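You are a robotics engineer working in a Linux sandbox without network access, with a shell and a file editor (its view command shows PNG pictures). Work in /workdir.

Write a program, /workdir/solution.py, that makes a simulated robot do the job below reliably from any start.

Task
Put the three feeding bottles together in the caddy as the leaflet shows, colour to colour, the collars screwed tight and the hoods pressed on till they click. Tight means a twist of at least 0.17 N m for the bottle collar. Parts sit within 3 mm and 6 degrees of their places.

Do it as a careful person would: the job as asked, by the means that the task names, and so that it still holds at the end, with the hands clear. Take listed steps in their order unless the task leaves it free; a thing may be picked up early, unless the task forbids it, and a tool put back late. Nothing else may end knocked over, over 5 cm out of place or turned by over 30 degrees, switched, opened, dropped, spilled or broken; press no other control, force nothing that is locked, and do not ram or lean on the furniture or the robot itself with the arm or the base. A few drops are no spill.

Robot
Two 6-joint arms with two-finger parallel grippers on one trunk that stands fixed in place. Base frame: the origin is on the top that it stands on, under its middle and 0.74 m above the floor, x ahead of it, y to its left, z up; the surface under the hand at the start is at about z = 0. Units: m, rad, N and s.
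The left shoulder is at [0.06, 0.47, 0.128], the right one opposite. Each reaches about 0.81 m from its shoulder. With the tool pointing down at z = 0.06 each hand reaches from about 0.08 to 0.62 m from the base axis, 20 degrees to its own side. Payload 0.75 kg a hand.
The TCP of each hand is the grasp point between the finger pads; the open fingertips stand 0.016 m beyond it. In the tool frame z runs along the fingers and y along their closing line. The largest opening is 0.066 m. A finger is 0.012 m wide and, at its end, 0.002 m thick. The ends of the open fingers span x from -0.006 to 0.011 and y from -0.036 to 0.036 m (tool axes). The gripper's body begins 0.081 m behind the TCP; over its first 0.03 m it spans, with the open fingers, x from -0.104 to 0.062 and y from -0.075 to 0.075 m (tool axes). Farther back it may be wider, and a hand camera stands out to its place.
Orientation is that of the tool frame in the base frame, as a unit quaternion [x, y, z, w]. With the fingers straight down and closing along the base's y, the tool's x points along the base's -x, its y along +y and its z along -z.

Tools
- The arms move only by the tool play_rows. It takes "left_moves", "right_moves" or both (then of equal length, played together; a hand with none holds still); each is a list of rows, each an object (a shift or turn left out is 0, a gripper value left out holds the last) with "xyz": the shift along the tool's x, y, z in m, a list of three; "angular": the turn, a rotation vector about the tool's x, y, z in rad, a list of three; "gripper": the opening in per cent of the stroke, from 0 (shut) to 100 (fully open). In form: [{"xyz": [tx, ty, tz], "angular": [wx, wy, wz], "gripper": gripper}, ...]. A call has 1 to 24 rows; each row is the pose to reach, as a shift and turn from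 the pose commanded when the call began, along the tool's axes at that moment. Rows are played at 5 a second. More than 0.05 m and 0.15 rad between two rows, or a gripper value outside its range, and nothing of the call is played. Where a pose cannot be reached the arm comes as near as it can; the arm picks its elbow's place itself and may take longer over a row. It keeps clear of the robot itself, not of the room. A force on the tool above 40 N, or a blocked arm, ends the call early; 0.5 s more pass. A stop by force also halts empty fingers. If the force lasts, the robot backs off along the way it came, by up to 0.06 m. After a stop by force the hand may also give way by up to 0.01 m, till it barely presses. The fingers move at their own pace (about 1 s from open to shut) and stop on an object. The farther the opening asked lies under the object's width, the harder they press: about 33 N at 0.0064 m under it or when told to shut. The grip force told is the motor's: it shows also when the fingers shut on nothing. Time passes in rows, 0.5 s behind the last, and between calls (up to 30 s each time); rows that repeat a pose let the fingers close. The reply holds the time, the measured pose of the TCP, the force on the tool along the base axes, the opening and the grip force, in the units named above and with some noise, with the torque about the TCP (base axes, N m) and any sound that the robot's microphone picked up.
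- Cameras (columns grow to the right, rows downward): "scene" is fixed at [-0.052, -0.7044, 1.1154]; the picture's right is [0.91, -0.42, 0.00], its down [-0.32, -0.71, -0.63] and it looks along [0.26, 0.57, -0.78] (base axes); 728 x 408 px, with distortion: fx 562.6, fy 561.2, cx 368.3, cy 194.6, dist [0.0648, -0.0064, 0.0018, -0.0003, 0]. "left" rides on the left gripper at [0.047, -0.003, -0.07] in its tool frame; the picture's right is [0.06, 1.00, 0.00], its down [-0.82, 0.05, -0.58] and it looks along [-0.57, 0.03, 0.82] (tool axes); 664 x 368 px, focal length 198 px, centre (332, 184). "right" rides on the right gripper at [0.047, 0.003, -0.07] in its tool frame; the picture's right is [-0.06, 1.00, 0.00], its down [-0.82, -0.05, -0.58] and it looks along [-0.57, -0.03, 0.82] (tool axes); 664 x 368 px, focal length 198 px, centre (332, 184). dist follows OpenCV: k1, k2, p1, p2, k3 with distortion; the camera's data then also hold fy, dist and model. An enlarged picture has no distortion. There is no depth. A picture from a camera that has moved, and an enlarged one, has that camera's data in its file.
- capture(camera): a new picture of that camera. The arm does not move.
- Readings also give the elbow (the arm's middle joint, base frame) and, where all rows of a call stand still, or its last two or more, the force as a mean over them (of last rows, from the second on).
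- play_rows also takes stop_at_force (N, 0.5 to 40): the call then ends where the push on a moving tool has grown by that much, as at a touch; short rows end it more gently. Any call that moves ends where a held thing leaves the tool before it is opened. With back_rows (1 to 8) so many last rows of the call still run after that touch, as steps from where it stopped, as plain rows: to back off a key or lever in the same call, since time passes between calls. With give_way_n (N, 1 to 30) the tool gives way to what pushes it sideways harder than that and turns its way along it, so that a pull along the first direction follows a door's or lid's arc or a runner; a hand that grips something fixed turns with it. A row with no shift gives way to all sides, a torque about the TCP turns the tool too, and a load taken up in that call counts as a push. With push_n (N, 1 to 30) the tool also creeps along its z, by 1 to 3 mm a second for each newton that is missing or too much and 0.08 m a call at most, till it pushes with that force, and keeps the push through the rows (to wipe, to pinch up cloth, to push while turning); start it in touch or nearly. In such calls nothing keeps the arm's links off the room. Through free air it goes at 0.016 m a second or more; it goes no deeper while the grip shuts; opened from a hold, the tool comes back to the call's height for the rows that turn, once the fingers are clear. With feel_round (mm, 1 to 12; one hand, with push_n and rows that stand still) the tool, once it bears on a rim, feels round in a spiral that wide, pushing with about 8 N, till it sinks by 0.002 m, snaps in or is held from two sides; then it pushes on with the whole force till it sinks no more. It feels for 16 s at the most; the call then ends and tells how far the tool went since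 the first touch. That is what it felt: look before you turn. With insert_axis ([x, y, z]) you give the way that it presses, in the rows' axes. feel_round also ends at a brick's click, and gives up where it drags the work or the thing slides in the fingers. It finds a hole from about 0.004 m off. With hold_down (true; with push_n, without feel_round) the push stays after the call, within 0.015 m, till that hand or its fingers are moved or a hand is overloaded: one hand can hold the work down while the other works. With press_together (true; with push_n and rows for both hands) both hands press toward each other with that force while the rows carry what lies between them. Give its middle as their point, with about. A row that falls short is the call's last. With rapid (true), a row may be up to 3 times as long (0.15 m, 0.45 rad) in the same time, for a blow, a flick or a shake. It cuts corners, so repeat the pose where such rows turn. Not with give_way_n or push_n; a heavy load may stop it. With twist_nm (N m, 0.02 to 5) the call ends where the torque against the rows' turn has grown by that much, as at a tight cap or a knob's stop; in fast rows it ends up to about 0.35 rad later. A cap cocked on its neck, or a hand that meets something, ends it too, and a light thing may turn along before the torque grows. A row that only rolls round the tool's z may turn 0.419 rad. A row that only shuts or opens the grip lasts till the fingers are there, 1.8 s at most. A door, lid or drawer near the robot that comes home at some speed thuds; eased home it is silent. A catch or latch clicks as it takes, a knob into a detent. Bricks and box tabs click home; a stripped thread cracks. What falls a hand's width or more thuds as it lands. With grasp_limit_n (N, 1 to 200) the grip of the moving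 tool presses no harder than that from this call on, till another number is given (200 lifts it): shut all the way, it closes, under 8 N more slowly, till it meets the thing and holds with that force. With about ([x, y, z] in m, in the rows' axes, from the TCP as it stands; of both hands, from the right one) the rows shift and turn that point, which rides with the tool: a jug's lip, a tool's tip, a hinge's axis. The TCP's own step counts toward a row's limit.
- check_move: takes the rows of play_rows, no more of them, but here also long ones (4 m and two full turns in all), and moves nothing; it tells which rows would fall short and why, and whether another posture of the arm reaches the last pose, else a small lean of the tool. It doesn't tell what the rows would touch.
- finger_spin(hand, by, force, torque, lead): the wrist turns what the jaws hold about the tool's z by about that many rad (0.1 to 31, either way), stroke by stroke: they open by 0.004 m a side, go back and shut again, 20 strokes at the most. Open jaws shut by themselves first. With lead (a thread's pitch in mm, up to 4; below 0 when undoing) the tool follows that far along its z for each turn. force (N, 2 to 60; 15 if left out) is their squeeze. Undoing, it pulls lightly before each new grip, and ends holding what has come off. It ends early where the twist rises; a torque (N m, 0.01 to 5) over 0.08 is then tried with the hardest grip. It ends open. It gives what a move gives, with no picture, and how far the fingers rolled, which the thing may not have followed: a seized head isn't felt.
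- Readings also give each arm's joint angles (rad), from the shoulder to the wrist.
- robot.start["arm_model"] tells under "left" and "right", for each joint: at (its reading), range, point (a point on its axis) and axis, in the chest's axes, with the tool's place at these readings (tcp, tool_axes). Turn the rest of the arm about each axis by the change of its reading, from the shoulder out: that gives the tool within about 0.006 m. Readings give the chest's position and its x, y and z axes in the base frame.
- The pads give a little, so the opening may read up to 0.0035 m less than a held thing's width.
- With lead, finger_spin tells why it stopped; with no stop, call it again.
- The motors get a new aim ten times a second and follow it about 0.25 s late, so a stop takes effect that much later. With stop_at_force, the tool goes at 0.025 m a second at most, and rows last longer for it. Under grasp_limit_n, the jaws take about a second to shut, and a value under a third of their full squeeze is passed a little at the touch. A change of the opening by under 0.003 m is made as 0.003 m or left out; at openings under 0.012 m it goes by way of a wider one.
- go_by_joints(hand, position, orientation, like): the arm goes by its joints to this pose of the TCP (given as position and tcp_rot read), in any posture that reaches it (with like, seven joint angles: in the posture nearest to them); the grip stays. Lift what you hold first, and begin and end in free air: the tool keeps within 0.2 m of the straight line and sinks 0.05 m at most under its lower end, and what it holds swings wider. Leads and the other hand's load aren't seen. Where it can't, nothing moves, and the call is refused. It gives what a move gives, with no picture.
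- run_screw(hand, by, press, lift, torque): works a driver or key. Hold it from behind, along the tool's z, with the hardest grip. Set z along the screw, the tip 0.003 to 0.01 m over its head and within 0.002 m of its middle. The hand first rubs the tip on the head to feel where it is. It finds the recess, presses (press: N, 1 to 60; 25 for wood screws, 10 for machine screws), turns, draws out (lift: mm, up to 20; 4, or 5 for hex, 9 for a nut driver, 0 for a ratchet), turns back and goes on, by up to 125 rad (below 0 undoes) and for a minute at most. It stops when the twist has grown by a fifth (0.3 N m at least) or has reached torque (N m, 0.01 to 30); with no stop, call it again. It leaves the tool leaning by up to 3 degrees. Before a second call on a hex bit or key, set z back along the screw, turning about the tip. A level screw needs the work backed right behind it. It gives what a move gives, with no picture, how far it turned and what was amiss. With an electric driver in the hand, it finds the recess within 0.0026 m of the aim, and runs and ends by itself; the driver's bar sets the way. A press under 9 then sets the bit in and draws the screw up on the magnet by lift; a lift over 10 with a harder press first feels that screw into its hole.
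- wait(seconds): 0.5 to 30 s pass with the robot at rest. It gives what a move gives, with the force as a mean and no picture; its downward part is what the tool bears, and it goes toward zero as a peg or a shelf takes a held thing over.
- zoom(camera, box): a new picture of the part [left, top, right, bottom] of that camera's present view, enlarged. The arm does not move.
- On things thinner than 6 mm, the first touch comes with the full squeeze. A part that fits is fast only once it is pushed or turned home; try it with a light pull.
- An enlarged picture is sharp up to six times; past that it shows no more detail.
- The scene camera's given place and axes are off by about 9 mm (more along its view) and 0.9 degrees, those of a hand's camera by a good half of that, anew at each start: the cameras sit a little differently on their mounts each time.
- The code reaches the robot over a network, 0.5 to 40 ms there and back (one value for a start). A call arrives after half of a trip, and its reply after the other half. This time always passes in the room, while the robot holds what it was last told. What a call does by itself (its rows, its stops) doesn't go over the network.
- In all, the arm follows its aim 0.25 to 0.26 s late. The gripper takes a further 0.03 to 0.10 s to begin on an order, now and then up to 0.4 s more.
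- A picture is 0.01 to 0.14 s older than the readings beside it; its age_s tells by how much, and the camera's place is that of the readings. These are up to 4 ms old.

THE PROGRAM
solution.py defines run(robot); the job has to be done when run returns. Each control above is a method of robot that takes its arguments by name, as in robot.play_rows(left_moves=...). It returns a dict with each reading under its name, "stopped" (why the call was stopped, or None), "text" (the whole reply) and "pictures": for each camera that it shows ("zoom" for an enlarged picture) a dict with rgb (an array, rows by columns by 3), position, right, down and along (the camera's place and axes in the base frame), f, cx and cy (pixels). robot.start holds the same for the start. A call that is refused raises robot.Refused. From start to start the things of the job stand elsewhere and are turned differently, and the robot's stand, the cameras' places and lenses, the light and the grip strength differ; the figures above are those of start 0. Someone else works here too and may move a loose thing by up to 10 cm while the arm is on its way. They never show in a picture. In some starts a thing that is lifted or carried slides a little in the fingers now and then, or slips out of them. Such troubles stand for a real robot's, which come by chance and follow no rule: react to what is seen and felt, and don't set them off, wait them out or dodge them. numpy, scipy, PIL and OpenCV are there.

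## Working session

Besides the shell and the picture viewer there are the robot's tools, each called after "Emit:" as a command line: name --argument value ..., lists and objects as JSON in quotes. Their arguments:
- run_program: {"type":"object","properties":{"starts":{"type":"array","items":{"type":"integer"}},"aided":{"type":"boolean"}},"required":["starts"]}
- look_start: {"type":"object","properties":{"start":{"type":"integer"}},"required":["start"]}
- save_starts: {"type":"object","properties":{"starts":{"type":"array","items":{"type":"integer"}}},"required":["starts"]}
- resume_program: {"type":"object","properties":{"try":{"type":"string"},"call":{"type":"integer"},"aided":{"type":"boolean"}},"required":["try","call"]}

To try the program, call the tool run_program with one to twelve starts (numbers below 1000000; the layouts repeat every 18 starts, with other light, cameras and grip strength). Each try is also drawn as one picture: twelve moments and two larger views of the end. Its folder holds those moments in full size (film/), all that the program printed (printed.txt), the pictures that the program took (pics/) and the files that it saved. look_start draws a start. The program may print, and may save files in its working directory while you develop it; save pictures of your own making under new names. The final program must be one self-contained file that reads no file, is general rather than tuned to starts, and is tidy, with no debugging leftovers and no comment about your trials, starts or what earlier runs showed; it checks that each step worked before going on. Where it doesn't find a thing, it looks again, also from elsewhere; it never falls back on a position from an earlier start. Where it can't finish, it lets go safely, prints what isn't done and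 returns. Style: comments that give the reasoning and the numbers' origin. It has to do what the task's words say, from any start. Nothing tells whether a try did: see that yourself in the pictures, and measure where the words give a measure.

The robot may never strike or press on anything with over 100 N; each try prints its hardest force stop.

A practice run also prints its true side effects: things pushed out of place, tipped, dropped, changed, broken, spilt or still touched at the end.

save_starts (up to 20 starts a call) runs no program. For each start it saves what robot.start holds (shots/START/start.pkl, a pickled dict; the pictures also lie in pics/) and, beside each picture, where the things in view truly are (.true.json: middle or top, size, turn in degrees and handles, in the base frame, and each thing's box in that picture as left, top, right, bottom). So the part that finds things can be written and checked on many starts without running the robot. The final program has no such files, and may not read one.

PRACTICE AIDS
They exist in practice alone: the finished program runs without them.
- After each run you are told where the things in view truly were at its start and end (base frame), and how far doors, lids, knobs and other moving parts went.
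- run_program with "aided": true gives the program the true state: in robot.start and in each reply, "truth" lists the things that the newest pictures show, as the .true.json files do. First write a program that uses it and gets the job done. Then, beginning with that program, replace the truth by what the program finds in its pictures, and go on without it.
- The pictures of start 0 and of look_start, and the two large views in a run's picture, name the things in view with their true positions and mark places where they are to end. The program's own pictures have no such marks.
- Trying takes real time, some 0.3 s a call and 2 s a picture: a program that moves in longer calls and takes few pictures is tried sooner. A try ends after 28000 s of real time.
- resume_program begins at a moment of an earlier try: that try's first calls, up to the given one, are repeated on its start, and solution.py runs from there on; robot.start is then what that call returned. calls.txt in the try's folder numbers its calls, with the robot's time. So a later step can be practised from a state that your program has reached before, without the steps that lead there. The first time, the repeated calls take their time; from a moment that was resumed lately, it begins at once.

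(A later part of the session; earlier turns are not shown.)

```bash
cd /workdir && cat src/c_world.py
```

```text
# ---------------------------------------------------------------------------------------
# What is where. One Kalman filter holds the arms' joint offsets, the cameras' mounting
# errors and the places of all things, so that every picture improves all of them.
# ---------------------------------------------------------------------------------------
FIRST_STATE = {'left': 0, 'right': 12, 'scene': 24}
JITTER = slice(30, 36)        # what is left of one picture's error of pose
JITTER_SPREAD = np.r_[[7e-4] * 3, [2e-3] * 3]


def loose_spread(picture, thing):
    """For a thing on a level top whose place is left to the picture alone."""
    place = .08 * np.linalg.norm(thing.foot - picture.eye)
    return np.array([place, place, place, 1e-4, 1e-4, 1e-4 if thing.upright else .3, 1e-4])


def fallen_poses(kind, colour):
    """The part in each of the ways in which it can lie, about 20 degrees apart."""
    for tilt in FALLEN[kind]:
        for heading in np.arange(0, 2 * np.pi, np.pi / 8) if tilt < 180 else [0]:
            part = Thing(kind, colour, np.zeros(3), about_z(heading) @ about_y(np.radians(tilt)))
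            yield part.moved(-UP * part.lowest())


class World:
    def __init__(self, robot, arms):
        self.robot, self.arms = robot, arms
        self.things = []      # all but the held ones, in the order of their x, y in the state
        # Sized after the errors told for the readings and for the cameras.
        arm = [.02, .02, .02, .04, .04, .06] + [.004] * 3 + [.008] * 3
        spread = np.r_[arm, arm, [.008] * 3, [.012] * 3, JITTER_SPREAD]
        self.state, self.covariance = np.zeros(36), np.diag(spread ** 2)
        self.leaflet = None   # x, y, yaw and width of its front foot
        self.mounts = {}
        for hand, arm in arms.items():
            tcp, axes = arm.pose()
            eye, view = self.told_pose(robot.start['pictures'][hand])
            self.mounts[hand] = (eye - tcp) @ axes, axes.T @ view

    @staticmethod
    def told_pose(shot):
        return (np.array(shot['position']),
                Rotation.from_matrix(np.c_[shot['right'], shot['down'], shot['along']]).as_matrix())

    def camera(self, name, shot, state):
        """The camera's true place and axes by the state, and how they (shift, turn) change
        with it."""
        eye, view = self.told_pose(shot)
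        first, slopes = FIRST_STATE[name], np.zeros((6, len(state)))
        if name == 'scene':
            axes, errors = np.eye(3), state[first:first + 6]
            slopes[:, first:first + 6] = np.eye(6)
        else:
            place, turn = self.mounts[name]
            read = joints_for(name, eye - view @ turn.T @ place, view @ turn.T)
            tcp, axes, hinges, pivots = chain(name, read + state[first:first + 6])
            eye, view, errors = tcp + axes @ place, axes @ turn, state[first + 6:first + 12]
            slopes[:, first:first + 6] = np.c_[np.cross(hinges, eye - pivots), hinges].T
            slopes[:, first + 6:first + 12] = np.kron(np.eye(2), axes)
        slopes[:, JITTER] = np.eye(6)
        jitter = state[JITTER]
        return (eye + axes @ errors[:3] + jitter[:3],
                turned(axes @ errors[3:] + jitter[3:]) @ view, slopes)

    def tool_in(self, picture, hand):
        """The TCP and the tool's axes that go with the pose of that hand's picture."""
        errors = self.state[FIRST_STATE[hand] + 6:FIRST_STATE[hand] + 12]
        place, turn = self.mounts[hand]
        axes = picture.axes @ (turned(errors[3:]) @ turn).T
        return picture.eye - axes @ (place + errors[:3]), axes

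    def slot(self, thing):
        first = 36 + 2 * self.things.index(thing)
        return np.array([first, first + 1])

    def add(self, thing, spread):
        """spread is the doubt in its place: for a part in the caddy, against what it is on."""
        self.things.append(thing)
        self.state = np.r_[self.state, thing.foot[:2]]
        self.covariance = np.pad(self.covariance, (0, 2))
        if thing.ring:
            base = self.slot(thing.group()[-2])
            self.covariance[-2:] = self.covariance[base]
            self.covariance[:, -2:] = self.covariance[:, base]
        self.loosen([thing], spread)

    def remove(self, thing):
        kept = np.delete(np.arange(len(self.state)), self.slot(thing))
        self.state, self.covariance = self.state[kept], self.covariance[np.ix_(kept, kept)]
        self.things.remove(thing)

    def loosen(self, things, spread):
        """Allows that the things have shifted together by about that much."""
        for slots in np.array([self.slot(thing) for thing in things]).T:
            self.covariance[np.ix_(slots, slots)] += spread ** 2

    def expect(self, name, shot, things, state):
        """The things' feet in the camera's axes, and how these change with the state."""
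        eye, view, slopes = self.camera(name, shot, state)
        feet, rows = [], []
        for thing in things:
            slot = self.slot(thing)
            line = np.r_[state[slot], thing.foot[2]] - eye
            row = np.cross(line, slopes[3:].T).T - slopes[:3]
            row[[0, 1], slot] += 1
            feet.append(line @ view)
            rows.append(view.T @ row)
        return np.concatenate(feet), np.vstack(rows)

    def correct(self, name, shot, picture, fits, may_shift):
        """Takes in the fitted things. One that disagrees with the rest has been shifted, if
        may_shift, or else is left out. Returns the things that agreed."""
        things, freed = list(fits), []
        while things:
            seen = np.concatenate([(fits[t].foot - picture.eye) @ picture.axes for t in things])
            noise = np.zeros((len(seen), len(seen)))
            for i, thing in enumerate(things):
                floor = np.hypot(2e-4, .2 * seen[3 * i + 2] / picture.focal)
                noise[3 * i:3 * i + 3, 3 * i:3 * i + 3] = (
                    picture.axes.T @ fits[thing].covariance[:3, :3] @ picture.axes
                    + floor ** 2 * np.eye(3))
            state = self.state
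            for _ in range(3):
                expected, slopes = self.expect(name, shot, things, state)
                weight = np.linalg.inv(slopes @ self.covariance @ slopes.T + noise)
                pull = weight @ (seen - expected + slopes @ (state - self.state))
                state = self.state + self.covariance @ slopes.T @ pull
            blocks = [slice(i, i + 3) for i in range(0, len(seen), 3)]
            misfit = [pull[b] @ np.linalg.solve(weight[b, b], pull[b]) for b in blocks]
            worst = things[int(np.argmax(misfit))]
            if max(misfit) < 22:      # chi-square with three degrees: rarely passed by chance
                gain = self.covariance @ slopes.T
                shrunk = self.covariance - gain @ weight @ gain.T
                self.adopt(state, (shrunk + shrunk.T) / 2)
                picture.eye, picture.axes, _ = self.camera(name, shot, state)
                break
            if may_shift and worst not in freed:
                freed.append(worst)
                self.loosen(worst.group(), .004)
            else:
                things.remove(worst)
        return things

    def adopt(self, state, covariance):
        self.state, self.covariance = state, covariance
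        for thing in self.things:
            thing.foot = np.r_[state[self.slot(thing)], thing.foot[2]]
        for hand, arm in self.arms.items():
            arm.offsets = state[FIRST_STATE[hand]:FIRST_STATE[hand] + 6]

    def others(self, *but):
        held = [arm.carried() for arm in self.arms.values() if arm.load]
        return [thing for thing in self.things if thing not in but] + held

    def see(self, name, shot, search=True):
        """Takes in a picture, and with search looks for new things in it too. The picture is
        returned, with the things that it confirms as .seen."""
        self.state[JITTER] = self.covariance[JITTER] = self.covariance[:, JITTER] = 0
        self.covariance[JITTER, JITTER] = np.diag(JITTER_SPREAD ** 2)
        if name != 'scene':       # the offsets change a little with the posture
            joints = FIRST_STATE[name] + np.arange(6)
            self.covariance[joints, joints] += 3e-4 ** 2
        eye, view, slopes = self.camera(name, shot, self.state)
        picture = Picture(shot, eye, view)
        if np.trace((slopes @ self.covariance @ slopes.T)[3:, 3:]) > .012 ** 2:
            # While the camera's pose is vague, only things that are one of a kind can be
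            # told apart. They set it right for the rest.
            single = [t for t in self.things if t.kind not in PLAIN]
            fits = self.follow(name, shot, picture, single)
            self.correct(name, shot, picture, {t: f for t, f in fits.items() if sound(f)}, False)
        fits = self.follow(name, shot, picture, self.things)
        good = {t: f for t, f in fits.items() if sound(f) and (t.ring or picture.looks_right(f))}
        picture.seen = self.correct(name, shot, picture, good, True)
        for thing, fit in fits.items():
            if thing in picture.seen:
                thing.trust = min(thing.trust + 1, 3)
            elif fit.shown > .6 and fit.support < .4:
                thing.trust -= 2
                if len(thing.group()) > 1 and not set(thing.group()) & set(picture.seen):
                    self.loosen(thing.group(), .01)       # the caddy may have been shifted
        if search:
            self.discover(name, shot, picture)
        for thing in list(self.things):
            if (thing.trust < 0 and len(thing.group()) == 1
                    or not (thing.upright or self.lacks(thing.kind, thing.colour, 1))):
                self.remove(thing)
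        return picture

    def lacks(self, kind, colour, trust=np.inf):
        """Whether there are more such things than are held, are in use in the caddy, or are
        known with more than that trust to stand on the table."""
        known = [arm.load for arm in self.arms.values() if arm.load]
        known += [t for t in self.things if len(t.group()) > 1 or t.upright and t.trust > trust]
        count = sum((t.kind, t.colour) == (kind, colour) for t in known)
        return count < (len(COLOURS) if kind in PLAIN else 1)

    def follow(self, name, shot, picture, things):
        """Fits each upright thing in view, looking as widely as its place is in doubt.
        Fallen ones may still roll, and are discovered afresh in each picture."""
        fits = {}
        for thing in things:
            pixel, depth = picture.project(thing.middle())
            if thing.upright and picture.holds(pixel, -15) and depth > .03:
                rows = self.expect(name, shot, [thing], self.state)[1]
                doubt = np.sqrt(np.trace((rows @ self.covariance @ rows.T)[:2, :2]))
                window = np.clip(3 * doubt * picture.focal / depth, 4, 45)
                others = self.others(thing)
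                shift = picture.slide([thing], others, window)
                fits[thing] = picture.fit(thing, others, loose_spread(picture, thing), shift=shift)
        return fits

    def discover(self, name, shot, picture):
        """Tries the profiles on each patch of tint that no known thing accounts for."""
        found = {}
        for colour in TINTS:
            patch = (picture.tint == TINT_NUMBER[colour]).astype(np.uint8)
            count, labels, stats, middles = cv2.connectedComponentsWithStats(patch)
            for label in np.nonzero(stats[:, 4] >= 25)[0][1:]:
                spot = picture.ground(middles[label], .03)
                scale = picture.focal / picture.project(spot)[1]
                if not (on_the_top(spot) and 8e-5 < stats[label, 4] / scale ** 2 < .02):
                    continue
                if self.leaflet is not None and leaflet_distance(self.leaflet, picture.ground(
                        middles[label], .075)) < -.01:
                    continue
                left, top, width, height = stats[label, :4]
                pixels = np.argwhere(labels[top:top + height, left:left + width] == label)
                pixels = pixels[::1 + len(pixels) // 300, ::-1] + [left, top]
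                known = np.zeros(len(pixels), bool)
                for thing in self.others():
                    if thing not in self.things or thing.colour == colour and (
                            thing in picture.seen or thing.ring):
                        known |= thing.blocks(picture.eye, picture.rays(pixels))
                if known.mean() < .7:
                    found.update(self.identify(picture, colour, pixels[~known]))
        agreed = self.correct(name, shot, picture, found, False)
        for thing in found:
            near = [t for t in self.things if t is not thing and not t.ring
                    and np.linalg.norm((t.middle() - thing.middle())[:2]) < .03]
            if thing not in agreed or any(t in picture.seen or t.stack for t in near):
                self.remove(thing)
                continue
            for stale in near:
                stale.trust = -1
            thing.trust = 1
            picture.seen.append(thing)

    def identify(self, picture, colour, pixels):
        """Adds the thing that fits these pixels best, if one fits well."""
        others = [t for t in self.others() if t in picture.seen or t.ring or t not in self.things]
        poses = [Thing(k, colour, np.zeros(3)) for k in KINDS[colour] if self.lacks(k, colour)]
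        for kind in KINDS[colour]:
            # A part that is missing after the first survey may have fallen over.
            if self.leaflet is not None and self.lacks(kind, colour, 1):
                poses += fallen_poses(kind, colour)
        for pose in poses:
            level = pose.middle()[2]
            pose.foot += picture.ground(pixels.mean(0), level) - pose.middle()
            for window in (max(4, np.ptp(pixels, axis=0).max() / 2), 8):
                pixel = picture.project(pose.middle())[0] + picture.slide([pose], others, window)
                pose.foot += picture.ground(pixel, level) - pose.middle()
        best, best_score = None, .68
        for pose in poses + [t for t in self.things if t.colour == colour and not t.upright]:
            fit = picture.fit(pose, others, loose_spread(picture, pose))
            if fit.shown < .6 or fit.count < 12 or not on_the_top(fit.foot):
                continue
            # A wrong profile fits only nearer or farther than the table is.
            score = fit.support - 2 * abs((fit.foot - pose.foot)[2] / picture.eye[2])
            if not pose.upright:
                # Among so many poses, one may fit a piece of the patch, or a print on the leaflet.
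                score -= .5 - .5 * fit.blocks(picture.eye, picture.rays(pixels), 1e3, True).mean()
                score -= leaflet_distance(self.leaflet, fit.middle()) < 0
                if pose.kind == 'bottle':
                    score -= .2 - .01 * min(picture.glass_contrast(fit), 20)
            if score > best_score and picture.looks_right(fit):
                best, best_score = (fit.moved(np.r_[fit.foot[:2], pose.foot[2]]), fit), score
        if best is None:
            return {}
        self.add(best[0], .05)
        return dict([best])


def sound(fit):
    """Whether enough of the outline was found to go by."""
    return fit.support > .65 and fit.count >= 10 and fit.shown > .2
```

```bash
cd /workdir && cat src/d_room.py
```

```text
# ---------------------------------------------------------------------------------------
# Keeping clear. The arm is a cloud of balls; all else is an upright post, but the leaflet.
# ---------------------------------------------------------------------------------------
CRUISE = .225       # at this height of the TCP, any held part passes over all that stands
LOOK_RISE = .07     # from this far over a grip, the part is in view and clear of the fingers
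YAWS = np.arange(-13, 14) * .2
# The leaflet is a card on an easel. Length and slope were measured in pictures.
LEAFLET_LENGTH, LEAFLET_SLOPE = .304, np.array([np.cos(1.065), np.sin(1.065)])
# Posts (x, y, radius, top) of the robot itself: the head's mast, the arms' feet and turrets.
OWN_POSTS = [(0, 0, .045, .4)] + [(*shoulder[:2], radius, top) for shoulder in SHOULDER.values()
                                  for radius, top in ((.1, .04), (.065, .17))]


def grid(*values):
    return np.stack(np.meshgrid(*values, indexing='ij'), -1).reshape(-1, len(values))


def gripper_skin():
    """Points on the open fingers and on the body, in the tool's frame: the told outline,
    with the taper of the fingers as the cameras show it."""
    fingers = []
    for z in np.linspace(.016, -.075, 8):
        back, front, outer = [np.interp(z, [-.065, -.035, .016], sizes) for sizes in (
            (-.035, -.02, -.006), (.035, .03, .011), (.06, .053, .036))]
        fingers.append(grid(np.linspace(back, front, 3), [-outer, -.033, .033, outer], [z]))
    rail = grid(np.linspace(-.035, .035, 4), np.linspace(-.075, .075, 8), [-.081, -.115])
    box = grid(np.linspace(-.104, .062, 9), np.linspace(-.04, .04, 5), [-.081, -.145])
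    camera = grid([.04, .062], [-.025, 0, .025], [-.06])
    return np.vstack(fingers), np.vstack([rail, box, camera])


FINGER_SKIN, BODY_SKIN = gripper_skin()


def find_leaflet(pictures):
    """x, y, yaw and width of the leaflet's front foot: where white paper of that size
    stands out best against what lies round it."""
    along, up = np.linspace(-.45, .45, 8), np.linspace(.05, .95, 6)
    # Each probe: place across and up the card, and the way from there to the inside.
    probes = np.array([(u, v, 0, 1 - 2 * v) for u in along for v in (0, 1)]
                      + [(u, v, -2 * u, 0) for u in (-.5, .5) for v in up]).T

    def best(guesses, margin):
        x, y, yaw, width = guesses.T[..., None]
        sides, score = [], 0
        for step in (margin, -margin):
            across = probes[0] * width + probes[2] * step
            back, z = np.outer(LEAFLET_SLOPE, probes[1] * LEAFLET_LENGTH + probes[3] * step)
            sides.append(np.stack([x + back * np.cos(yaw) - across * np.sin(yaw),
                                   y + back * np.sin(yaw) + across * np.cos(yaw), z + 0 * x], -1))
        for picture in pictures:
            pixels = picture.project(np.array(sides))[0]
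            inner, outer = picture.at(picture.grey, pixels)
            clear = (picture.holds(pixels, 2) & ~picture.at(picture.dark, pixels)).all(0)
            score = score + (np.clip(inner - outer, -20, 50) * clear).sum(1)
        return guesses[np.argmax(score)]

    places = grid(np.arange(.42, .74, .01), np.arange(-.4, .5, .02), [-.07, 0, .07], [.36])
    rough, steps = best(places, .01), np.arange(-2, 3)
    return best(rough + grid(steps * .005, steps * .01, steps * .025, steps * .015), .005)


def leaflet_distance(leaflet, points):
    """How far points are from the card and from the space behind it."""
    x, y, yaw, width = leaflet
    back, across, z = ((points - [x, y, 0]) @ about_z(yaw)).T
    beside = np.abs(across) - width / 2 - .015      # its sides are found least surely
    return np.max([z * LEAFLET_SLOPE[0] - back * LEAFLET_SLOPE[1], beside,
                   z - LEAFLET_LENGTH * LEAFLET_SLOPE[1]], 0)


def within_limits(q):
    """Off the joints' stops, and off the two postures in which the arm cannot be steered:
    the elbow stretched, and the wrist in line with the forearm."""
    return (q is not None and q[1] < 1.17 and .52 < q[2] < 3 and abs(q[3]) < 1.4
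            and .25 < q[4] < 2.1 and abs(q[5]) < 2.85)


def raised(hand, stance, height):
    """The stance at that height, with no more than a usual lean, and drawn in as far as
    the arm needs to reach it."""
    stance = np.r_[stance[:2], height, stance[3], np.clip(stance[4], -.3, .6)]
    while stance[0] > .45 and not within_limits(stance_joints(hand, stance)):
        stance[0] -= .005
    return stance


def lifted(stance, rise):
    return stance + [0, 0, rise, 0, 0]


def least_height(lean):
    """Of the TCP, to keep the fingertips 3 mm and the gripper's body 7 mm off the table."""
    up = tool_axes(0, lean)[2]
    return max(.003 - (FINGER_SKIN @ up).min(), .007 - (BODY_SKIN @ up).min())


class Room:
    """What an arm has to keep clear of just now, leaving out the things it is to touch."""

    def __init__(self, world, *but):
        self.leaflet = world.leaflet
        self.shunned = {hand: arm.shunned for hand, arm in world.arms.items()}
        self.posts = np.array(sum((t.posts() for t in world.things if t not in but), OWN_POSTS))

    def distance(self, points):
        """How far each point is from the nearest post or from the leaflet."""
        beside = np.linalg.norm(points[:, None, :2] - self.posts[:, :2], axis=2) - self.posts[:, 2]
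        above = points[:, 2:] - self.posts[:, 3]
        posts = np.where((beside > 0) & (above > 0), np.hypot(beside, above),
                         np.maximum(beside, above))
        return np.minimum(posts.min(1), leaflet_distance(self.leaflet, points) - .005)

    def clearance(self, hand, stance, gap, load=None):
        """The least distance from the arm and its load to anything; -1 out of reach."""
        q = stance_joints(hand, stance)
        if not within_limits(q) or any(np.abs(q - bad).max() < .2 for bad in self.shunned[hand]):
            return -1.
        tcp, axes, _, (shoulder, _, elbow, wrist, _, _) = chain(hand, q)
        skin = [BODY_SKIN, FINGER_SKIN - np.sign(FINGER_SKIN) * [0, (FULL_GAP - gap) / 2, 0]]
        if load:
            angles, heights = grid(np.arange(10) * np.pi / 5, [0, load.height]).T
            rims = np.c_[load.radius * np.cos(angles), load.radius * np.sin(angles), heights]
            skin.append(load.foot + rims @ load.frame.T)
        links = np.vstack([np.linspace(shoulder, elbow, 7)[3:], np.linspace(elbow, wrist, 7)])
        return min(self.distance(tcp + np.vstack(skin) @ axes.T).min(),
                   self.distance(links).min() - .042)

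    def along(self, hand, stances, gap, load=None):
        """The least clearance on the way through the stances."""
        return min(self.clearance(hand, stance, gap, load)
                   for start, goal in zip(stances, stances[1:])
                   for stance in np.linspace(start, goal, 12))

    def descent(self, hand, stance, gap, load):
        """The cost of coming straight down to the stance: less than 15 mm of room costs much."""
        if not within_limits(stance_joints(hand, stance)):
            return np.inf
        low = [lifted(stance, rise) for rise in (0, LOOK_RISE / 2, LOOK_RISE)]
        high = raised(hand, stance, CRUISE)
        room = min([self.clearance(hand, s, gap) for s in low]
                   + [self.clearance(hand, s, gap, load) for s in ((low[2] + high) / 2, high)])
        return (max(.015 - room, 0) / .005) ** 2 if room > 0 else np.inf

    def approach(self, hand, stance_for, gap, load, yaws=YAWS):
        """The best of the stances stance_for(yaw) to come down to, as (cost, stance). A wrist
        turned aside costs a little, as it is steered less finely."""
        best = np.inf, None
        for yaw in sorted(yaws, key=abs):
            stance = stance_for(yaw)
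            cost = .15 * yaw ** 2 + .6 * abs(yaw * stance[4])
            if cost < best[0]:
                cost += self.descent(hand, stance, gap, load)
            if cost < best[0]:
                best = cost, stance
        return best
```

```bash
cd /workdir && sed -n 1,330p src/e_job.py
```

```text
# ---------------------------------------------------------------------------------------
# The job. Heights are those of a part's foot, and follow from the parts' profiles.
# ---------------------------------------------------------------------------------------
ORDER = ('bottle', 'vent', 'teat', 'collar', 'hood')      # the leaflet's steps
# width: of the part where it is held. tips: how high over its foot the fingers end, to stay
# off the table and off the bottle's neck. force: the squeeze, light for the soft parts.
# rim: where the foot meets what it goes into or over. loose: where it is let go.
# seat: where it stands then. rights: a tilt from which it still drops onto its foot, about
# two thirds of that at which its middle is over the foot's edge.
Handling = namedtuple('Handling', 'width tips force rim loose seat rights')
HANDLING = {'bottle': Handling(.052, .059, 200, .0337, .006, .005, .25),
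            'vent': Handling(.037, .018, 200, .117, .102, .097, .33),
            'teat': Handling(.028, .008, 4, .128, .128, .124, .65),
            'collar': Handling(.052, .005, 200, .127, .109, .109, .75),
            'hood': Handling(.051, .007, 10, .131, .122, .12, .5)}
COLLAR_HOME, PITCH = .105, .003      # screwed home, the collar is 1.4 turns lower
STROKE = 3.6                         # rad: one turn of the wrist, well within its range
TIGHT = .25                          # N m: the 0.17 asked for, and the wrist's own friction
HOVER = .008                         # over the rim, while a part is being lined up
# The parts fit with a little over a millimetre to spare, which sets the size of a nudge.
NUDGES = np.array([(0, 0, 0), (0, 0, 0), (1, 0, 0), (-1, 0, 0), (0, 1, 0), (0, -1, 0)]) * .0012
LEANS = (.25, .12, .37, 0., .5, .6, -.15, -.3)      # of the fingers, the best first
# Views (x, y, z, heading, lean) from which the left hand sees its half of the table.
VIEWS = ((.17, .22, .30, 0, .1), (.33, .22, .30, 0, .3), (.43, .27, .29, -.3, .35))
SIDE = {'left': 1, 'right': -1}
TRIES = 12                           # at one step of one bottle
PADS = np.array([.0025, 0, .011])    # the middle of the fingers' ends, in the tool's frame
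STEEPEST = (-.7, .9)                 # leans at which the gripper's body nears the table
SIDEWAYS = grid([-1, 1], np.arange(1, 2.1, .2)).prod(1)     # yaws that allow such leans


def parked(hand):
    return np.array([.3, .3 * SIDE[hand], .27, 0, 0])


def opening(part):
    return min(2 * part.radius + .016, FULL_GAP)


def as_held(part, lean):
    """An upright part in the frame of a tool that holds it with that lean."""
    axes = tool_axes(0, lean).T
    return part.moved(axes @ -UP * (HANDLING[part.kind].tips + .016 / np.cos(lean)), axes)


def upright_lean(load):
    """The lean of the tool at which its load stands upright."""
    return np.arctan2(-load.frame[0, 2], -load.frame[2, 2])


def holding(hand, load, foot, yaw):
    """The stance in which the load stands upright with its foot at that place."""
    lean, tcp = upright_lean(load), foot
    for _ in range(3):
        tcp = foot - stance_pose(hand, stance_at(hand, tcp, yaw, lean))[1] @ load.foot
    return stance_at(hand, tcp, yaw, lean)


def view_over(hand, stance):
    return raised(hand, np.r_[stance[:4], LEANS[0]], stance[2] + LOOK_RISE)


def over(thing, height):
    return np.r_[thing.foot[:2], height]


def steps_done(ring):
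    return sum(part.fast for part in ring.stack)


class Job:
    def __init__(self, robot):
        self.robot = robot
        self.arms = {hand: Arm(robot, hand) for hand in HANDS}
        self.world = World(robot, self.arms)
        self.surveys = 0

    # ----- Looking -----

    def look(self, arm, search=True):
        shot = self.robot.capture(camera=arm.hand)['pictures'][arm.hand]
        picture = self.world.see(arm.hand, shot, search)
        if arm.sighting:
            self.follow_load(arm, picture)
        return picture

    def look_from_afar(self):
        """The scene camera's view of the table, enlarged, which takes out its distortion."""
        shot = self.robot.start['pictures']['scene']
        corners = grid([.05, .7], [-.6, .65], [0])
        pixels = Picture(shot, *World.told_pose(shot)).project(corners)[0]
        box = np.clip([pixels.min(0), pixels.max(0)], 0, shot['rgb'].shape[1::-1])
        reply = self.robot.zoom(camera='scene', box=box.astype(int).ravel().tolist())
        return self.world.see('scene', reply['pictures']['zoom'])

    def survey(self):
        """Looks over the whole table with each hand in turn, and then from afar. Each
        further survey is made from other places."""
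        shift, pictures = (0, .06, -.06, .14)[self.surveys % 4], []
        self.surveys += 1
        for hand, arm in self.arms.items():
            self.park_other(arm)
            self.rise(arm)
            arm.glide(stance_at(hand, np.array([.27, SIDE[hand] * (.2 + shift), .28]), 0, 0),
                      gap=FULL_GAP)
            # Turning on the spot shows where the camera sits beside the tool's axis.
            for angle in (-1.9, 3.8, -1.9):
                arm.roll(angle, rest=2)
                pictures.append(self.look(arm))
            for x, y, z, heading, lean in VIEWS:
                place = np.array([x - min(abs(shift), .04), SIDE[hand] * (y + shift), z])
                view = stance_at(hand, place, 0, lean)
                view[3] = SIDE[hand] * heading - view[1]
                arm.glide(view, rest=2)
                pictures.append(self.look(arm))
            arm.glide(parked(hand), rest=2)
            pictures.append(self.look(arm))
        self.world.leaflet = find_leaflet(pictures + [self.look_from_afar()])

    def loose(self, kind, colour=None):
        return [t for t in self.world.things
                if t.kind == kind and not t.ring and colour in (None, t.colour)]

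    def fit_load(self, arm, picture, guesses, aside, up):
        """The best fit of the upright load, which may be off by so much and may be squashed."""
        closing = arm.pose()[1][:, 1]
        level = np.c_[np.cross(closing, UP), closing, UP]
        spread = [aside, aside, up, 1e-4, 1e-4, 1e-4, .05]
        alike = [t for t in self.world.things if t.colour == arm.load.colour]
        fit = max((picture.fit(guess, alike, spread, level, shift, held=True)
                   for guess, shift in guesses), key=lambda fit: fit.support)
        return fit, picture.trace(fit, alike)

    def measure_load(self, arm):
        """Notes how the part just gripped shows to the camera. It still stands on the table,
        so its height and its tilt are known, and the picture has only its place to tell."""
        picture, guess = self.look(arm, False), arm.carried()
        guess.foot[2] = 0
        guesses = [(guess, (0, 0)), (guess, picture.slide([guess], [], 20))]
        fit, (_, _, pixels, across, _, _) = self.fit_load(arm, picture, guesses, .003, .001)
        if not sound(fit):
            raise Snag('the %s does not show in the fingers' % guess)
        offset, found, _ = picture.edges(fit.colour, pixels, across, 2)
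        edge = pixels + offset[:, None] * across
        arm.sighting = fit.within(picture.eye, picture.axes), edge[found], across[found]
        self.follow_load(arm, picture)

    def follow_load(self, arm, picture):
        """Sets picture.load, and checks that the part has not slid in the fingers. Edges also
        seem to move when what is behind them changes, so a fit has to confirm it."""
        load, edge, across = arm.sighting
        picture.load = load = load.out_of(picture.eye, picture.axes)
        if picture.drift(load.colour, edge, across, self.world.things) > 1.4:
            guesses = [(load.moved(load.foot - UP * drop), (0, 0)) for drop in (0, .004, .008)]
            fit = self.fit_load(arm, picture, guesses, 3e-4, .003)[0]
            if fit.support < .5 or abs(fit.foot[2] - load.foot[2]) > .0035:
                raise Snag('the %s has slid in the fingers' % load)
        arm.load = load.within(*self.world.tool_in(picture, arm.hand))

    # ----- Moving about -----

    def rise(self, arm, rest=0):
        """Goes straight up out of whatever is round the hand, to cruising height."""
        stance = arm.stance()
        if stance[2] < CRUISE - .01:
            route = [raised(arm.hand, stance, CRUISE)]
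            if route[0][0] < stance[0] - .004 and stance[2] + LOOK_RISE < CRUISE:
                route.insert(0, raised(arm.hand, stance, stance[2] + LOOK_RISE))
            arm.glide(*route, rest=rest)

    def park_other(self, arm):
        for other in self.arms.values():
            if other is not arm and abs(other.stance()[1] - parked(other.hand)[1]) > .1:
                self.rise(other)
                other.glide(parked(other.hand))

    def travel(self, arm, goal, gap=None):
        """Crosses to high over the goal: directly, or else drawn in to pass the leaflet."""
        self.park_other(arm)
        self.rise(arm)
        start, end = arm.stance(), raised(arm.hand, goal, CRUISE)
        routes = [[start, end]] + [
            [start] + [np.r_[radius, s[1], CRUISE + .02, s[3:]] for s in (start, end)] + [end]
            for radius in (.45, .33)]
        room = Room(self.world)
        route = max(routes, key=lambda r: min(room.along(arm.hand, r, FULL_GAP, arm.load), .012))
        arm.glide(*route[1:], rest=2, gap=gap)

    # ----- Planning -----

    def way_to(self, hand, load, foot, *but):
        """(cost, stance) of the best way to bring the load to, or take it from, that place."""
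        return Room(self.world, *but).approach(
            hand, lambda yaw: holding(hand, load, foot, yaw), opening(load), load)

    def way_into(self, hand, load, ring):
        return self.way_to(hand, load, over(ring, HANDLING[load.kind].loose), ring, *ring.stack)

    def plan(self, part, destination):
        """(cost, hand, stance) of the best grip on the part. destination(hand, load) tells
        what it costs to set the part down from such a grip."""
        best = np.inf, None, None
        for hand in HANDS:
            for lean in LEANS:
                # A slight lean lets the camera see under the load.
                cost, load = 12 * (lean - LEANS[0]) ** 2, as_held(part, lean)
                if cost < best[0]:
                    taking, stance = self.way_to(hand, load, part.foot, part)
                    cost += taking + 8 * max(stance[0] - .5, 0) if stance is not None else np.inf
                if cost < best[0]:
                    cost += destination(hand, load)[0]
                if cost < best[0]:
                    best = cost, hand, stance
        return best

    def way_across(self, part):
        """(arm, stance) of the grip across a fallen part from which it can be stood up best.
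        For that the fingers have to lean toward its foot."""
        best, room, axis = (np.inf, None, None), Room(self.world, part), part.frame[:, 2]
        pads = part.foot + axis * min(HANDLING[part.kind].tips + .005, .075)
        count = 8 if axis[2] < -.99 else 2       # upside down, it can be taken from any side
        headings = np.arctan2(axis[1], axis[0]) + np.arange(count) * 2 * np.pi / count
        for hand, heading, lean in product(HANDS, headings, np.linspace(*STEEPEST, 17)):
            axes = tool_axes(heading, lean)
            tcp = pads - axes @ PADS
            load, stance = part.within(tcp, axes), stance_at(hand, tcp, 0, lean)
            stance[2] = max(tcp[2], least_height(lean))
            stance[3] = (heading - stance[1] + np.pi) % (2 * np.pi) - np.pi
            left = upright_lean(load) - np.clip(upright_lean(load), *STEEPEST)
            cost = 10 * left ** 2 + lean ** 2 + upright_lean(load) ** 2
            if (cost < best[0] and stance[2] < tcp[2] + .004
                    and room.clearance(hand, view_over(hand, stance), opening(part)) > 0):
                cost += room.descent(hand, stance, opening(part), load)
                best = min(best, (cost, self.arms[hand], stance), key=lambda way: way[0])
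        return best[1:]

    def free_spots(self, hands, *but):
        """Places on the table with room round them, in easy reach of these hands."""
        spots, chosen = grid(np.arange(.14, .56, .015), np.arange(-.5, .5, .015), [0]), []
        score = np.minimum(Room(self.world, *but).distance(spots), .1)
        for ring in self.loose('ring'):     # the caddy's plate stands out beyond its rings
            score = np.minimum(score, np.linalg.norm(spots - ring.foot, axis=1) - .065)
        for hand in hands:
            radius = np.linalg.norm(spots[:, :2] - SHOULDER[hand][:2], axis=1)
            score -= .5 * np.maximum(np.abs(radius - .42) - .12, 0) + .01 * radius
        while not chosen or len(chosen) < 4 and score.max() > .04:
            chosen.append(spots[np.argmax(score)])
            score[np.linalg.norm(spots - chosen[-1], axis=1) < .07] = -1
        return chosen

    def way_down(self, arm, spots):
        """The stance that sets the load on one of the spots: so near upright that it rights
        itself or, failing that, at the least tilt at which it lies still."""
        load, room, upright = arm.load, Room(self.world), upright_lean(arm.load)
        tilts = np.r_[np.arange(0, HANDLING[load.kind].rights, .06), np.radians(FALLEN[load.kind])]
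        yaws = YAWS if min(LEANS) - .05 < upright < max(LEANS) + .05 else SIDEWAYS
        for lean, spot in product(upright - np.sign(upright) * tilts, spots):
            touch = -load.out_of(np.zeros(3), tool_axes(0, lean)).lowest()
            if least_height(lean) < touch + .006:
                tcp = spot + UP * max(touch - .001, least_height(lean))
                stance = room.approach(arm.hand, lambda yaw: stance_at(arm.hand, tcp, yaw, lean),
                                       opening(load), load, yaws)[1]
                if stance is not None:
                    return stance
        raise Snag('there is no room to set the %s down' % load)

    # ----- Taking and setting down -----

    def take(self, arm, part, stance):
        """Looks at the part from high and from near, grips it, and sees that it is held."""
        rule, planned = HANDLING[part.kind], part.foot.copy()
        load = as_held(part, stance[4])
        self.travel(arm, stance, FULL_GAP)
        for near in (False, True):
            if near:
                arm.glide(lifted(stance, LOOK_RISE), rest=2, gap=opening(part))
            picture = self.look(arm)
            there = part in picture.seen or picture.covers(part, self.world.others(part))
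            if near and not there and part in self.world.things:
                self.world.remove(part)
            if part not in self.world.things or np.linalg.norm(part.foot - planned) > .012:
                raise Snag('the %s is not where it stood' % part)
            stance = holding(arm.hand, load, part.foot, stance[3])
            ends = [stance, lifted(stance, LOOK_RISE)]
            if Room(self.world, part).along(arm.hand, ends, opening(part)) < -.002:
                raise Snag('something is in the way to the %s' % part)
        self.world.remove(part)
        try:
            self.close_on(arm, part, stance)
            tcp, axes = arm.pose()
            foot = (part.foot - tcp) @ axes * [1, 0, 1]
            squash = np.diag([1, min((arm.gap + .002) / rule.width, 1), 1])
            arm.load = part.moved(foot, squash @ axes.T)
            self.measure_load(arm)
        except Snag:
            arm.load = arm.sighting = None
            arm.grip(opening(part))
            raise

    def close_on(self, arm, part, stance):
        """Grips the part from that stance, and checks by the opening that it is there."""
        rule = HANDLING[part.kind]
        arm.settle(stance)
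        arm.grip(0, rule.force)
        if not .6 * rule.width < arm.gap < 2 * part.radius + .003:
            arm.grip(opening(part))
            raise Missed('the fingers did not get the %s' % part)

    def let_go(self, arm, height, ring=None):
        """Opens the fingers; the load then stands upright with its foot at that height."""
        part = arm.load.moved(over(arm.carried(), height), np.eye(3))
        arm.grip(opening(part))
        arm.load = arm.sighting = None
        part.trust, part.ring = 1, ring
        if ring:
            ring.stack.append(part)
        self.world.add(part, .006 if not ring else .001 if part.kind == 'bottle' else .002)

    def set_down(self, arm, hands):
        """Sets the load on a free place where these hands can reach it."""
        arm.sighting = None
        self.rise(arm)
        stance = self.way_down(arm, self.free_spots(hands))
        self.travel(arm, stance)
        self.look(arm)
        spot = stance_pose(arm.hand, stance)[0] * [1, 1, 0]
        if Room(self.world).distance(spot[None])[0] < arm.load.radius + .005:
            raise Snag('the place for the %s is taken' % arm.load)
```

```bash
cd /workdir && sed -n '331,$p' src/e_job.py
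```

```text
        # A part that has slid hangs lower than is known, so the hand feels for the table.
        for rise in (.04, .03, .02, .01, 0):
            arm.glide(lifted(stance, rise), pace=.03 if rise > .03 else .005, rest=1)
            if rise < .04 and arm.stance()[2] > stance[2] + rise + .004:
                break
        self.let_go(arm, 0)

    def move_aside(self, part, worth=np.inf):
        """Takes the part to a free place in reach of both hands, if that costs less than it
        is worth. Tells whether it did."""
        spot = self.free_spots(HANDS, part)[0]
        cost, hand, stance = self.plan(part, lambda hand, load: self.way_to(hand, load, spot, part))
        if cost < worth:
            self.take(self.arms[hand], part, stance)
            self.set_down(self.arms[hand], HANDS)
        return cost < worth

    def stand_up(self, part):
        """Picks a fallen part up and sets it down upright. If the hand cannot turn it that
        far, it lies better for the next go."""
        arm, stance = self.way_across(part)
        if arm:
            view = view_over(arm.hand, stance)
            self.travel(arm, view, FULL_GAP)
            arm.glide(view, rest=2)
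            fallen = [t for t in self.look(arm).seen if str(t) == str(part) and not t.upright
                      and np.linalg.norm(t.middle() - part.middle()) < .06]
            if part in self.world.things:
                self.world.remove(part)
            if not fallen:
                raise Snag('the %s is not where it lay' % part)
            part = fallen[0]
            arm, stance = self.way_across(part)
        if not arm:
            others = [t for kind in ORDER for t in self.loose(kind) if t.upright]
            for other in sorted(others, key=lambda t: np.linalg.norm(t.foot - part.middle()))[:3]:
                if np.linalg.norm(other.foot - part.middle()) < .12 and self.move_aside(other):
                    return
            self.world.remove(part)
            raise Snag('there is no way to the fallen %s' % part)
        self.travel(arm, stance, opening(part))
        arm.glide(lifted(stance, LOOK_RISE))
        self.world.remove(part)
        self.close_on(arm, part, stance)
        arm.load = part.within(*arm.pose())
        arm.load.foot[1] -= arm.load.middle()[1]
        arm.glide(lifted(arm.stance(), LOOK_RISE))
        self.set_down(arm, [arm.hand])

    # ----- Putting together -----

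    def line_up(self, arm, base, height, nudge):
        """Inches the load till a swing of the shoulder alone lowers it onto base at that
        height. All other joints then rest in their friction, which holds them truer than any
        command does. Returns that swing, the foot's travel per rad of it, and what was seen."""
        seen = []
        for attempt in range(5):
            picture = self.look(arm, False)
            foot, seen = picture.load.foot, seen + picture.seen
            _, _, hinges, pivots = chain(arm.hand, arm.reading + arm.offsets)
            slopes = np.cross(hinges[:3], foot - pivots[:3]).T
            change = np.linalg.solve(slopes, over(base, height) + nudge - foot)
            aside = np.linalg.norm(slopes[:2, ::2] @ change[::2])
            if aside < .0012 + 2e-4 * attempt or attempt == 4:
                return change[1], slopes[:, 1], seen
            sink = change[1] - HOVER / np.linalg.norm(slopes[:, 1])
            arm.inch(np.array([change[0], sink if abs(sink) > .007 else 0, change[2], 0, 0, 0]))

    def put(self, arm, ring):
        """Lowers the load into or over what the ring holds; where it is held up, lifts it
        and lines it up anew."""
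        kind, base = arm.load.kind, (ring.stack or [ring])[-1]
        if kind == 'collar':
            base = ring.stack[1]      # the vent marks the neck better than the teat does
        rule, stance = HANDLING[kind], self.way_into(arm.hand, arm.load, ring)[1]
        if stance is None:
            raise Snag('there is no way to the %s' % ring)
        self.travel(arm, stance)
        # A picture that misses the ring widens the search in the next one.
        in_view = set(self.look(arm).seen) & set(ring.group()) or self.look(arm).seen
        # A hood that is held up tips in the fingers, and its round outline does not show it.
        for nudge in NUDGES[:2 if kind == 'hood' else None]:
            if ring not in self.world.things:
                raise Snag('the %s is not where it stood' % ring)
            arm.glide(holding(arm.hand, arm.load, over(base, rule.rim + HOVER), stance[3]),
                      pace=.02, rest=1, ease=True)
            if kind == 'hood':
                arm.grip(0)           # round the teat, the hood keeps its shape in a hard grip
            swing, way, seen = self.line_up(arm, base, rule.rim, nudge)
            if not set(ring.group()) & {*in_view, *seen}:
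                self.world.loosen(ring.group(), .02)
                raise Snag('the %s is not where it stood' % ring)
            depth, start = min(.006, rule.rim - rule.loose), arm.carried().foot[2]
            swing += depth / np.linalg.norm(way)
            arm.heard = ''
            arm.inch(np.array([0, swing, 0, 0, 0, 0]))
            if arm.carried().foot[2] > start + way[2] * swing + .0035:
                continue
            if rule.rim - depth > rule.loose + .001:
                foot = over(arm.carried(), rule.loose - .001)
                arm.glide(holding(arm.hand, arm.load, foot, stance[3]), pace=.006)
            if arm.carried().foot[2] < rule.loose + .004:
                break
        else:
            raise Snag('the %s does not go in' % arm.load)
        # From here on the part belongs to the bottle, and is not lifted off again.
        try:
            if kind == 'hood':
                self.press(arm)
        finally:
            self.let_go(arm, rule.seat, ring)
            ring.stack[-1].fast = kind == 'bottle' or kind == 'hood' and 'snap' in arm.heard
        self.leave(arm, ring)

    def leave(self, arm, ring, felt=False):
        """Rises off the bottle and looks at its top part. One that is only set in is in its
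        seat if it shows in the middle or, not showing, has been felt there."""
        self.world.loosen([t for t in self.world.things if t.ring or t.kind == 'ring'], .001)
        self.world.loosen(ring.stack, .001)
        self.rise(arm, 2)
        picture, (base, part) = self.look(arm, False), ring.group()[-2:]
        if not part.fast and part.kind not in ('collar', 'hood'):
            aside = np.linalg.norm((part.foot - base.foot)[:2])
            part.fast = aside < .0025 if part in picture.seen else felt

    def press(self, arm):
        """Pushes the held hood down, harder step by step, till it clicks."""
        stance = arm.stance()
        for push in (15, 22, 27, 32):
            if 'snap' not in arm.heard:
                arm.lean_on(stance, push)
        arm.lean_on(arm.stance(), 0)

    def screw(self, arm, collar):
        """Screws the collar down till the twist stays high in a fresh grip. Pressed into its
        ring, the bottle holds by friction up to about 0.3 N m and then turns along, which
        spares the thread. The fingers' ends bear on the collar's ledge and cannot slide off."""
        snug = False
        for _ in range(7):
            height = max(HANDLING['collar'].seat - collar.turn * PITCH / (2 * np.pi), COLLAR_HOME)
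            collar.foot[2] = height
            foot = over(collar, height + .013)
            self.close_on(arm, collar, holding(arm.hand, as_held(collar, 0), foot, STROKE / 2))
            arm.lean_on(arm.stance(), 26 if snug or collar.turn > 4 * np.pi else 23)
            step, twists = .2 if snug else STROKE / 3, []
            while len(twists) < 3 and (snug or max(twists, default=0) < TIGHT):
                arm.roll(step, .3)
                twists.append(abs(arm.moment[2]))
            collar.turn += step * len(twists)
            arm.lean_on(arm.stance(), 0)
            arm.grip(FULL_GAP)
            if snug and np.median(twists) >= TIGHT:
                collar.fast, collar.foot[2] = True, COLLAR_HOME
                return
            snug = max(twists) >= TIGHT
            arm.roll(-step * len(twists))

    def secure(self, ring):
        """Takes hold of the top part in its place, from straight above. A collar is screwed
        tight. Any other part is squared up by two crossed grips, and a hood then pressed on."""
        base, part = ring.group()[-2:]
        arm = min(self.arms.values(), key=lambda a: np.linalg.norm(SHOULDER[a.hand] - ring.foot))
        grip = as_held(part, 0)
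        self.travel(arm, holding(arm.hand, grip, part.foot, STROKE / 2), FULL_GAP)
        seen = self.look(arm).seen
        try:
            if part.kind == 'collar':
                self.screw(arm, part)
            else:
                # Gripping a little high, the fingers cannot take the base for the part.
                foot = over(base, HANDLING[part.kind].seat + .004)
                for yaw in (np.pi / 2, 0):
                    arm.grip(FULL_GAP)
                    self.close_on(arm, part, holding(arm.hand, grip, foot, yaw))
            if part.kind == 'hood':
                arm.heard = ''
                arm.grip(0)
                self.press(arm)
                part.fast = 'snap' in arm.heard
        except Missed:
            if part not in seen:
                self.world.remove(ring.stack.pop())
            raise
        finally:
            if arm.gap < FULL_GAP - .002:
                arm.grip(FULL_GAP)
        self.world.loosen([part], .001 if part.fast else .003)
        self.leave(arm, ring, felt=True)

    def pairs(self, kind, rings):
        """Which part goes to which ring: by colour, or else in their order from the side."""
        if kind in PLAIN:
            parts = sorted(self.loose(kind), key=lambda t: -t.trust)[:len(rings)]
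            return list(zip(*[sorted(row, key=lambda t: t.foot[1]) for row in (parts, rings)]))
        return [(max(self.loose(kind, ring.colour), key=lambda t: t.trust), ring)
                for ring in rings if self.loose(kind, ring.colour)]

    def add_part(self, part, ring, cost, hand, stance):
        """Brings the part to its ring or, if that is awkward, to where either hand can take
        it on from more easily."""
        if cost > 6:
            moved = part.moved(self.free_spots(HANDS, part)[0])
            onward = self.plan(moved, partial(self.way_into, ring=ring))[0]
            if onward < cost and self.move_aside(part, cost - onward - 3):
                return
        if stance is None:
            self.world.remove(part)
            raise Snag('the %s is out of reach' % part)
        self.take(self.arms[hand], part, stance)
        self.put(self.arms[hand], ring)

    def lose(self, arm):
        """The load has slipped out. Just over its place it may have dropped in; anywhere else
        it has to be looked for, and so has whatever it may have knocked."""
        part, rule = arm.carried(), HANDLING[arm.load.kind]
        for ring in self.loose('ring'):
            if (np.linalg.norm(part.foot - over(ring, rule.rim)) < .03
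                    and len(ring.stack) == ORDER.index(part.kind)):
                return self.let_go(arm, rule.seat, ring)
        arm.load = arm.sighting = None
        self.survey()

    def recover(self):
        """Gets both hands empty and up again, and looks at what is under them."""
        for arm in self.arms.values():
            if arm.load:
                arm.note(self.robot.wait(seconds=1.5))      # fingers that lost it shut meanwhile
                if arm.gap < .5 * HANDLING[arm.load.kind].width:
                    self.lose(arm)
                else:
                    self.set_down(arm, [arm.hand])
            if arm.stance()[2] < CRUISE - .01:
                self.rise(arm, 2)
                self.look(arm)

    def advance(self, tries):
        """Does the next thing that is to be done, the leaflet's earliest step first. tries
        counts the goes at each step of each colour. Returns False when nothing is left."""
        rings = {ring.colour: ring for ring in sorted(self.loose('ring'), key=steps_done)}
        steps = {colour: steps_done(rings[colour]) if colour in rings else 0 for colour in COLOURS}
        steps = {c: n for c, n in steps.items() if n < len(ORDER) and tries[c, n] < TRIES}
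        if not steps:
            return False
        step = min(steps.values())
        due = [colour for colour in steps if steps[colour] == step]
        rings = [rings[colour] for colour in due if colour in rings]
        loose = [ring for ring in rings if len(ring.stack) > step]
        pairs = self.pairs(ORDER[step], rings)
        standing = [(part, ring) for part, ring in pairs if part.upright]
        if loose:
            tries[loose[0].colour, step] += 1
            self.secure(loose[0])
        elif standing:
            plans = [(part, ring, *self.plan(part, partial(self.way_into, ring=ring)))
                     for part, ring in standing]
            best = min(plans, key=lambda plan: plan[2])
            tries[best[1].colour, step] += 1
            self.add_part(*best)
        elif pairs:
            tries[pairs[0][1].colour, step] += 1
            self.stand_up(pairs[0][0])
        else:
            tries.update(2 * [(colour, step) for colour in due])
            self.survey()
        return True

    def assemble(self):
        tries, going, mishaps = Counter(), True, 0
        while going and mishaps < 60:
            try:
                if self.world.leaflet is None:
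                    self.survey()
                self.recover()
                going = self.advance(tries)
            except (Snag, self.robot.Refused, np.linalg.LinAlgError) as mishap:
                print('trying again:', mishap)
                mishaps += 1
        for arm in self.arms.values():
            with suppress(Snag, self.robot.Refused):
                if arm.load:
                    self.set_down(arm, [arm.hand])
                self.rise(arm)
                arm.glide(parked(arm.hand))
        for colour in COLOURS:
            done = max(map(steps_done, self.loose('ring', colour)), default=0)
            if done < len(ORDER):
                print('not done on the %s bottle: %s' % (colour, ', '.join(ORDER[done:])))


def run(robot):
    Job(robot).assemble()
```

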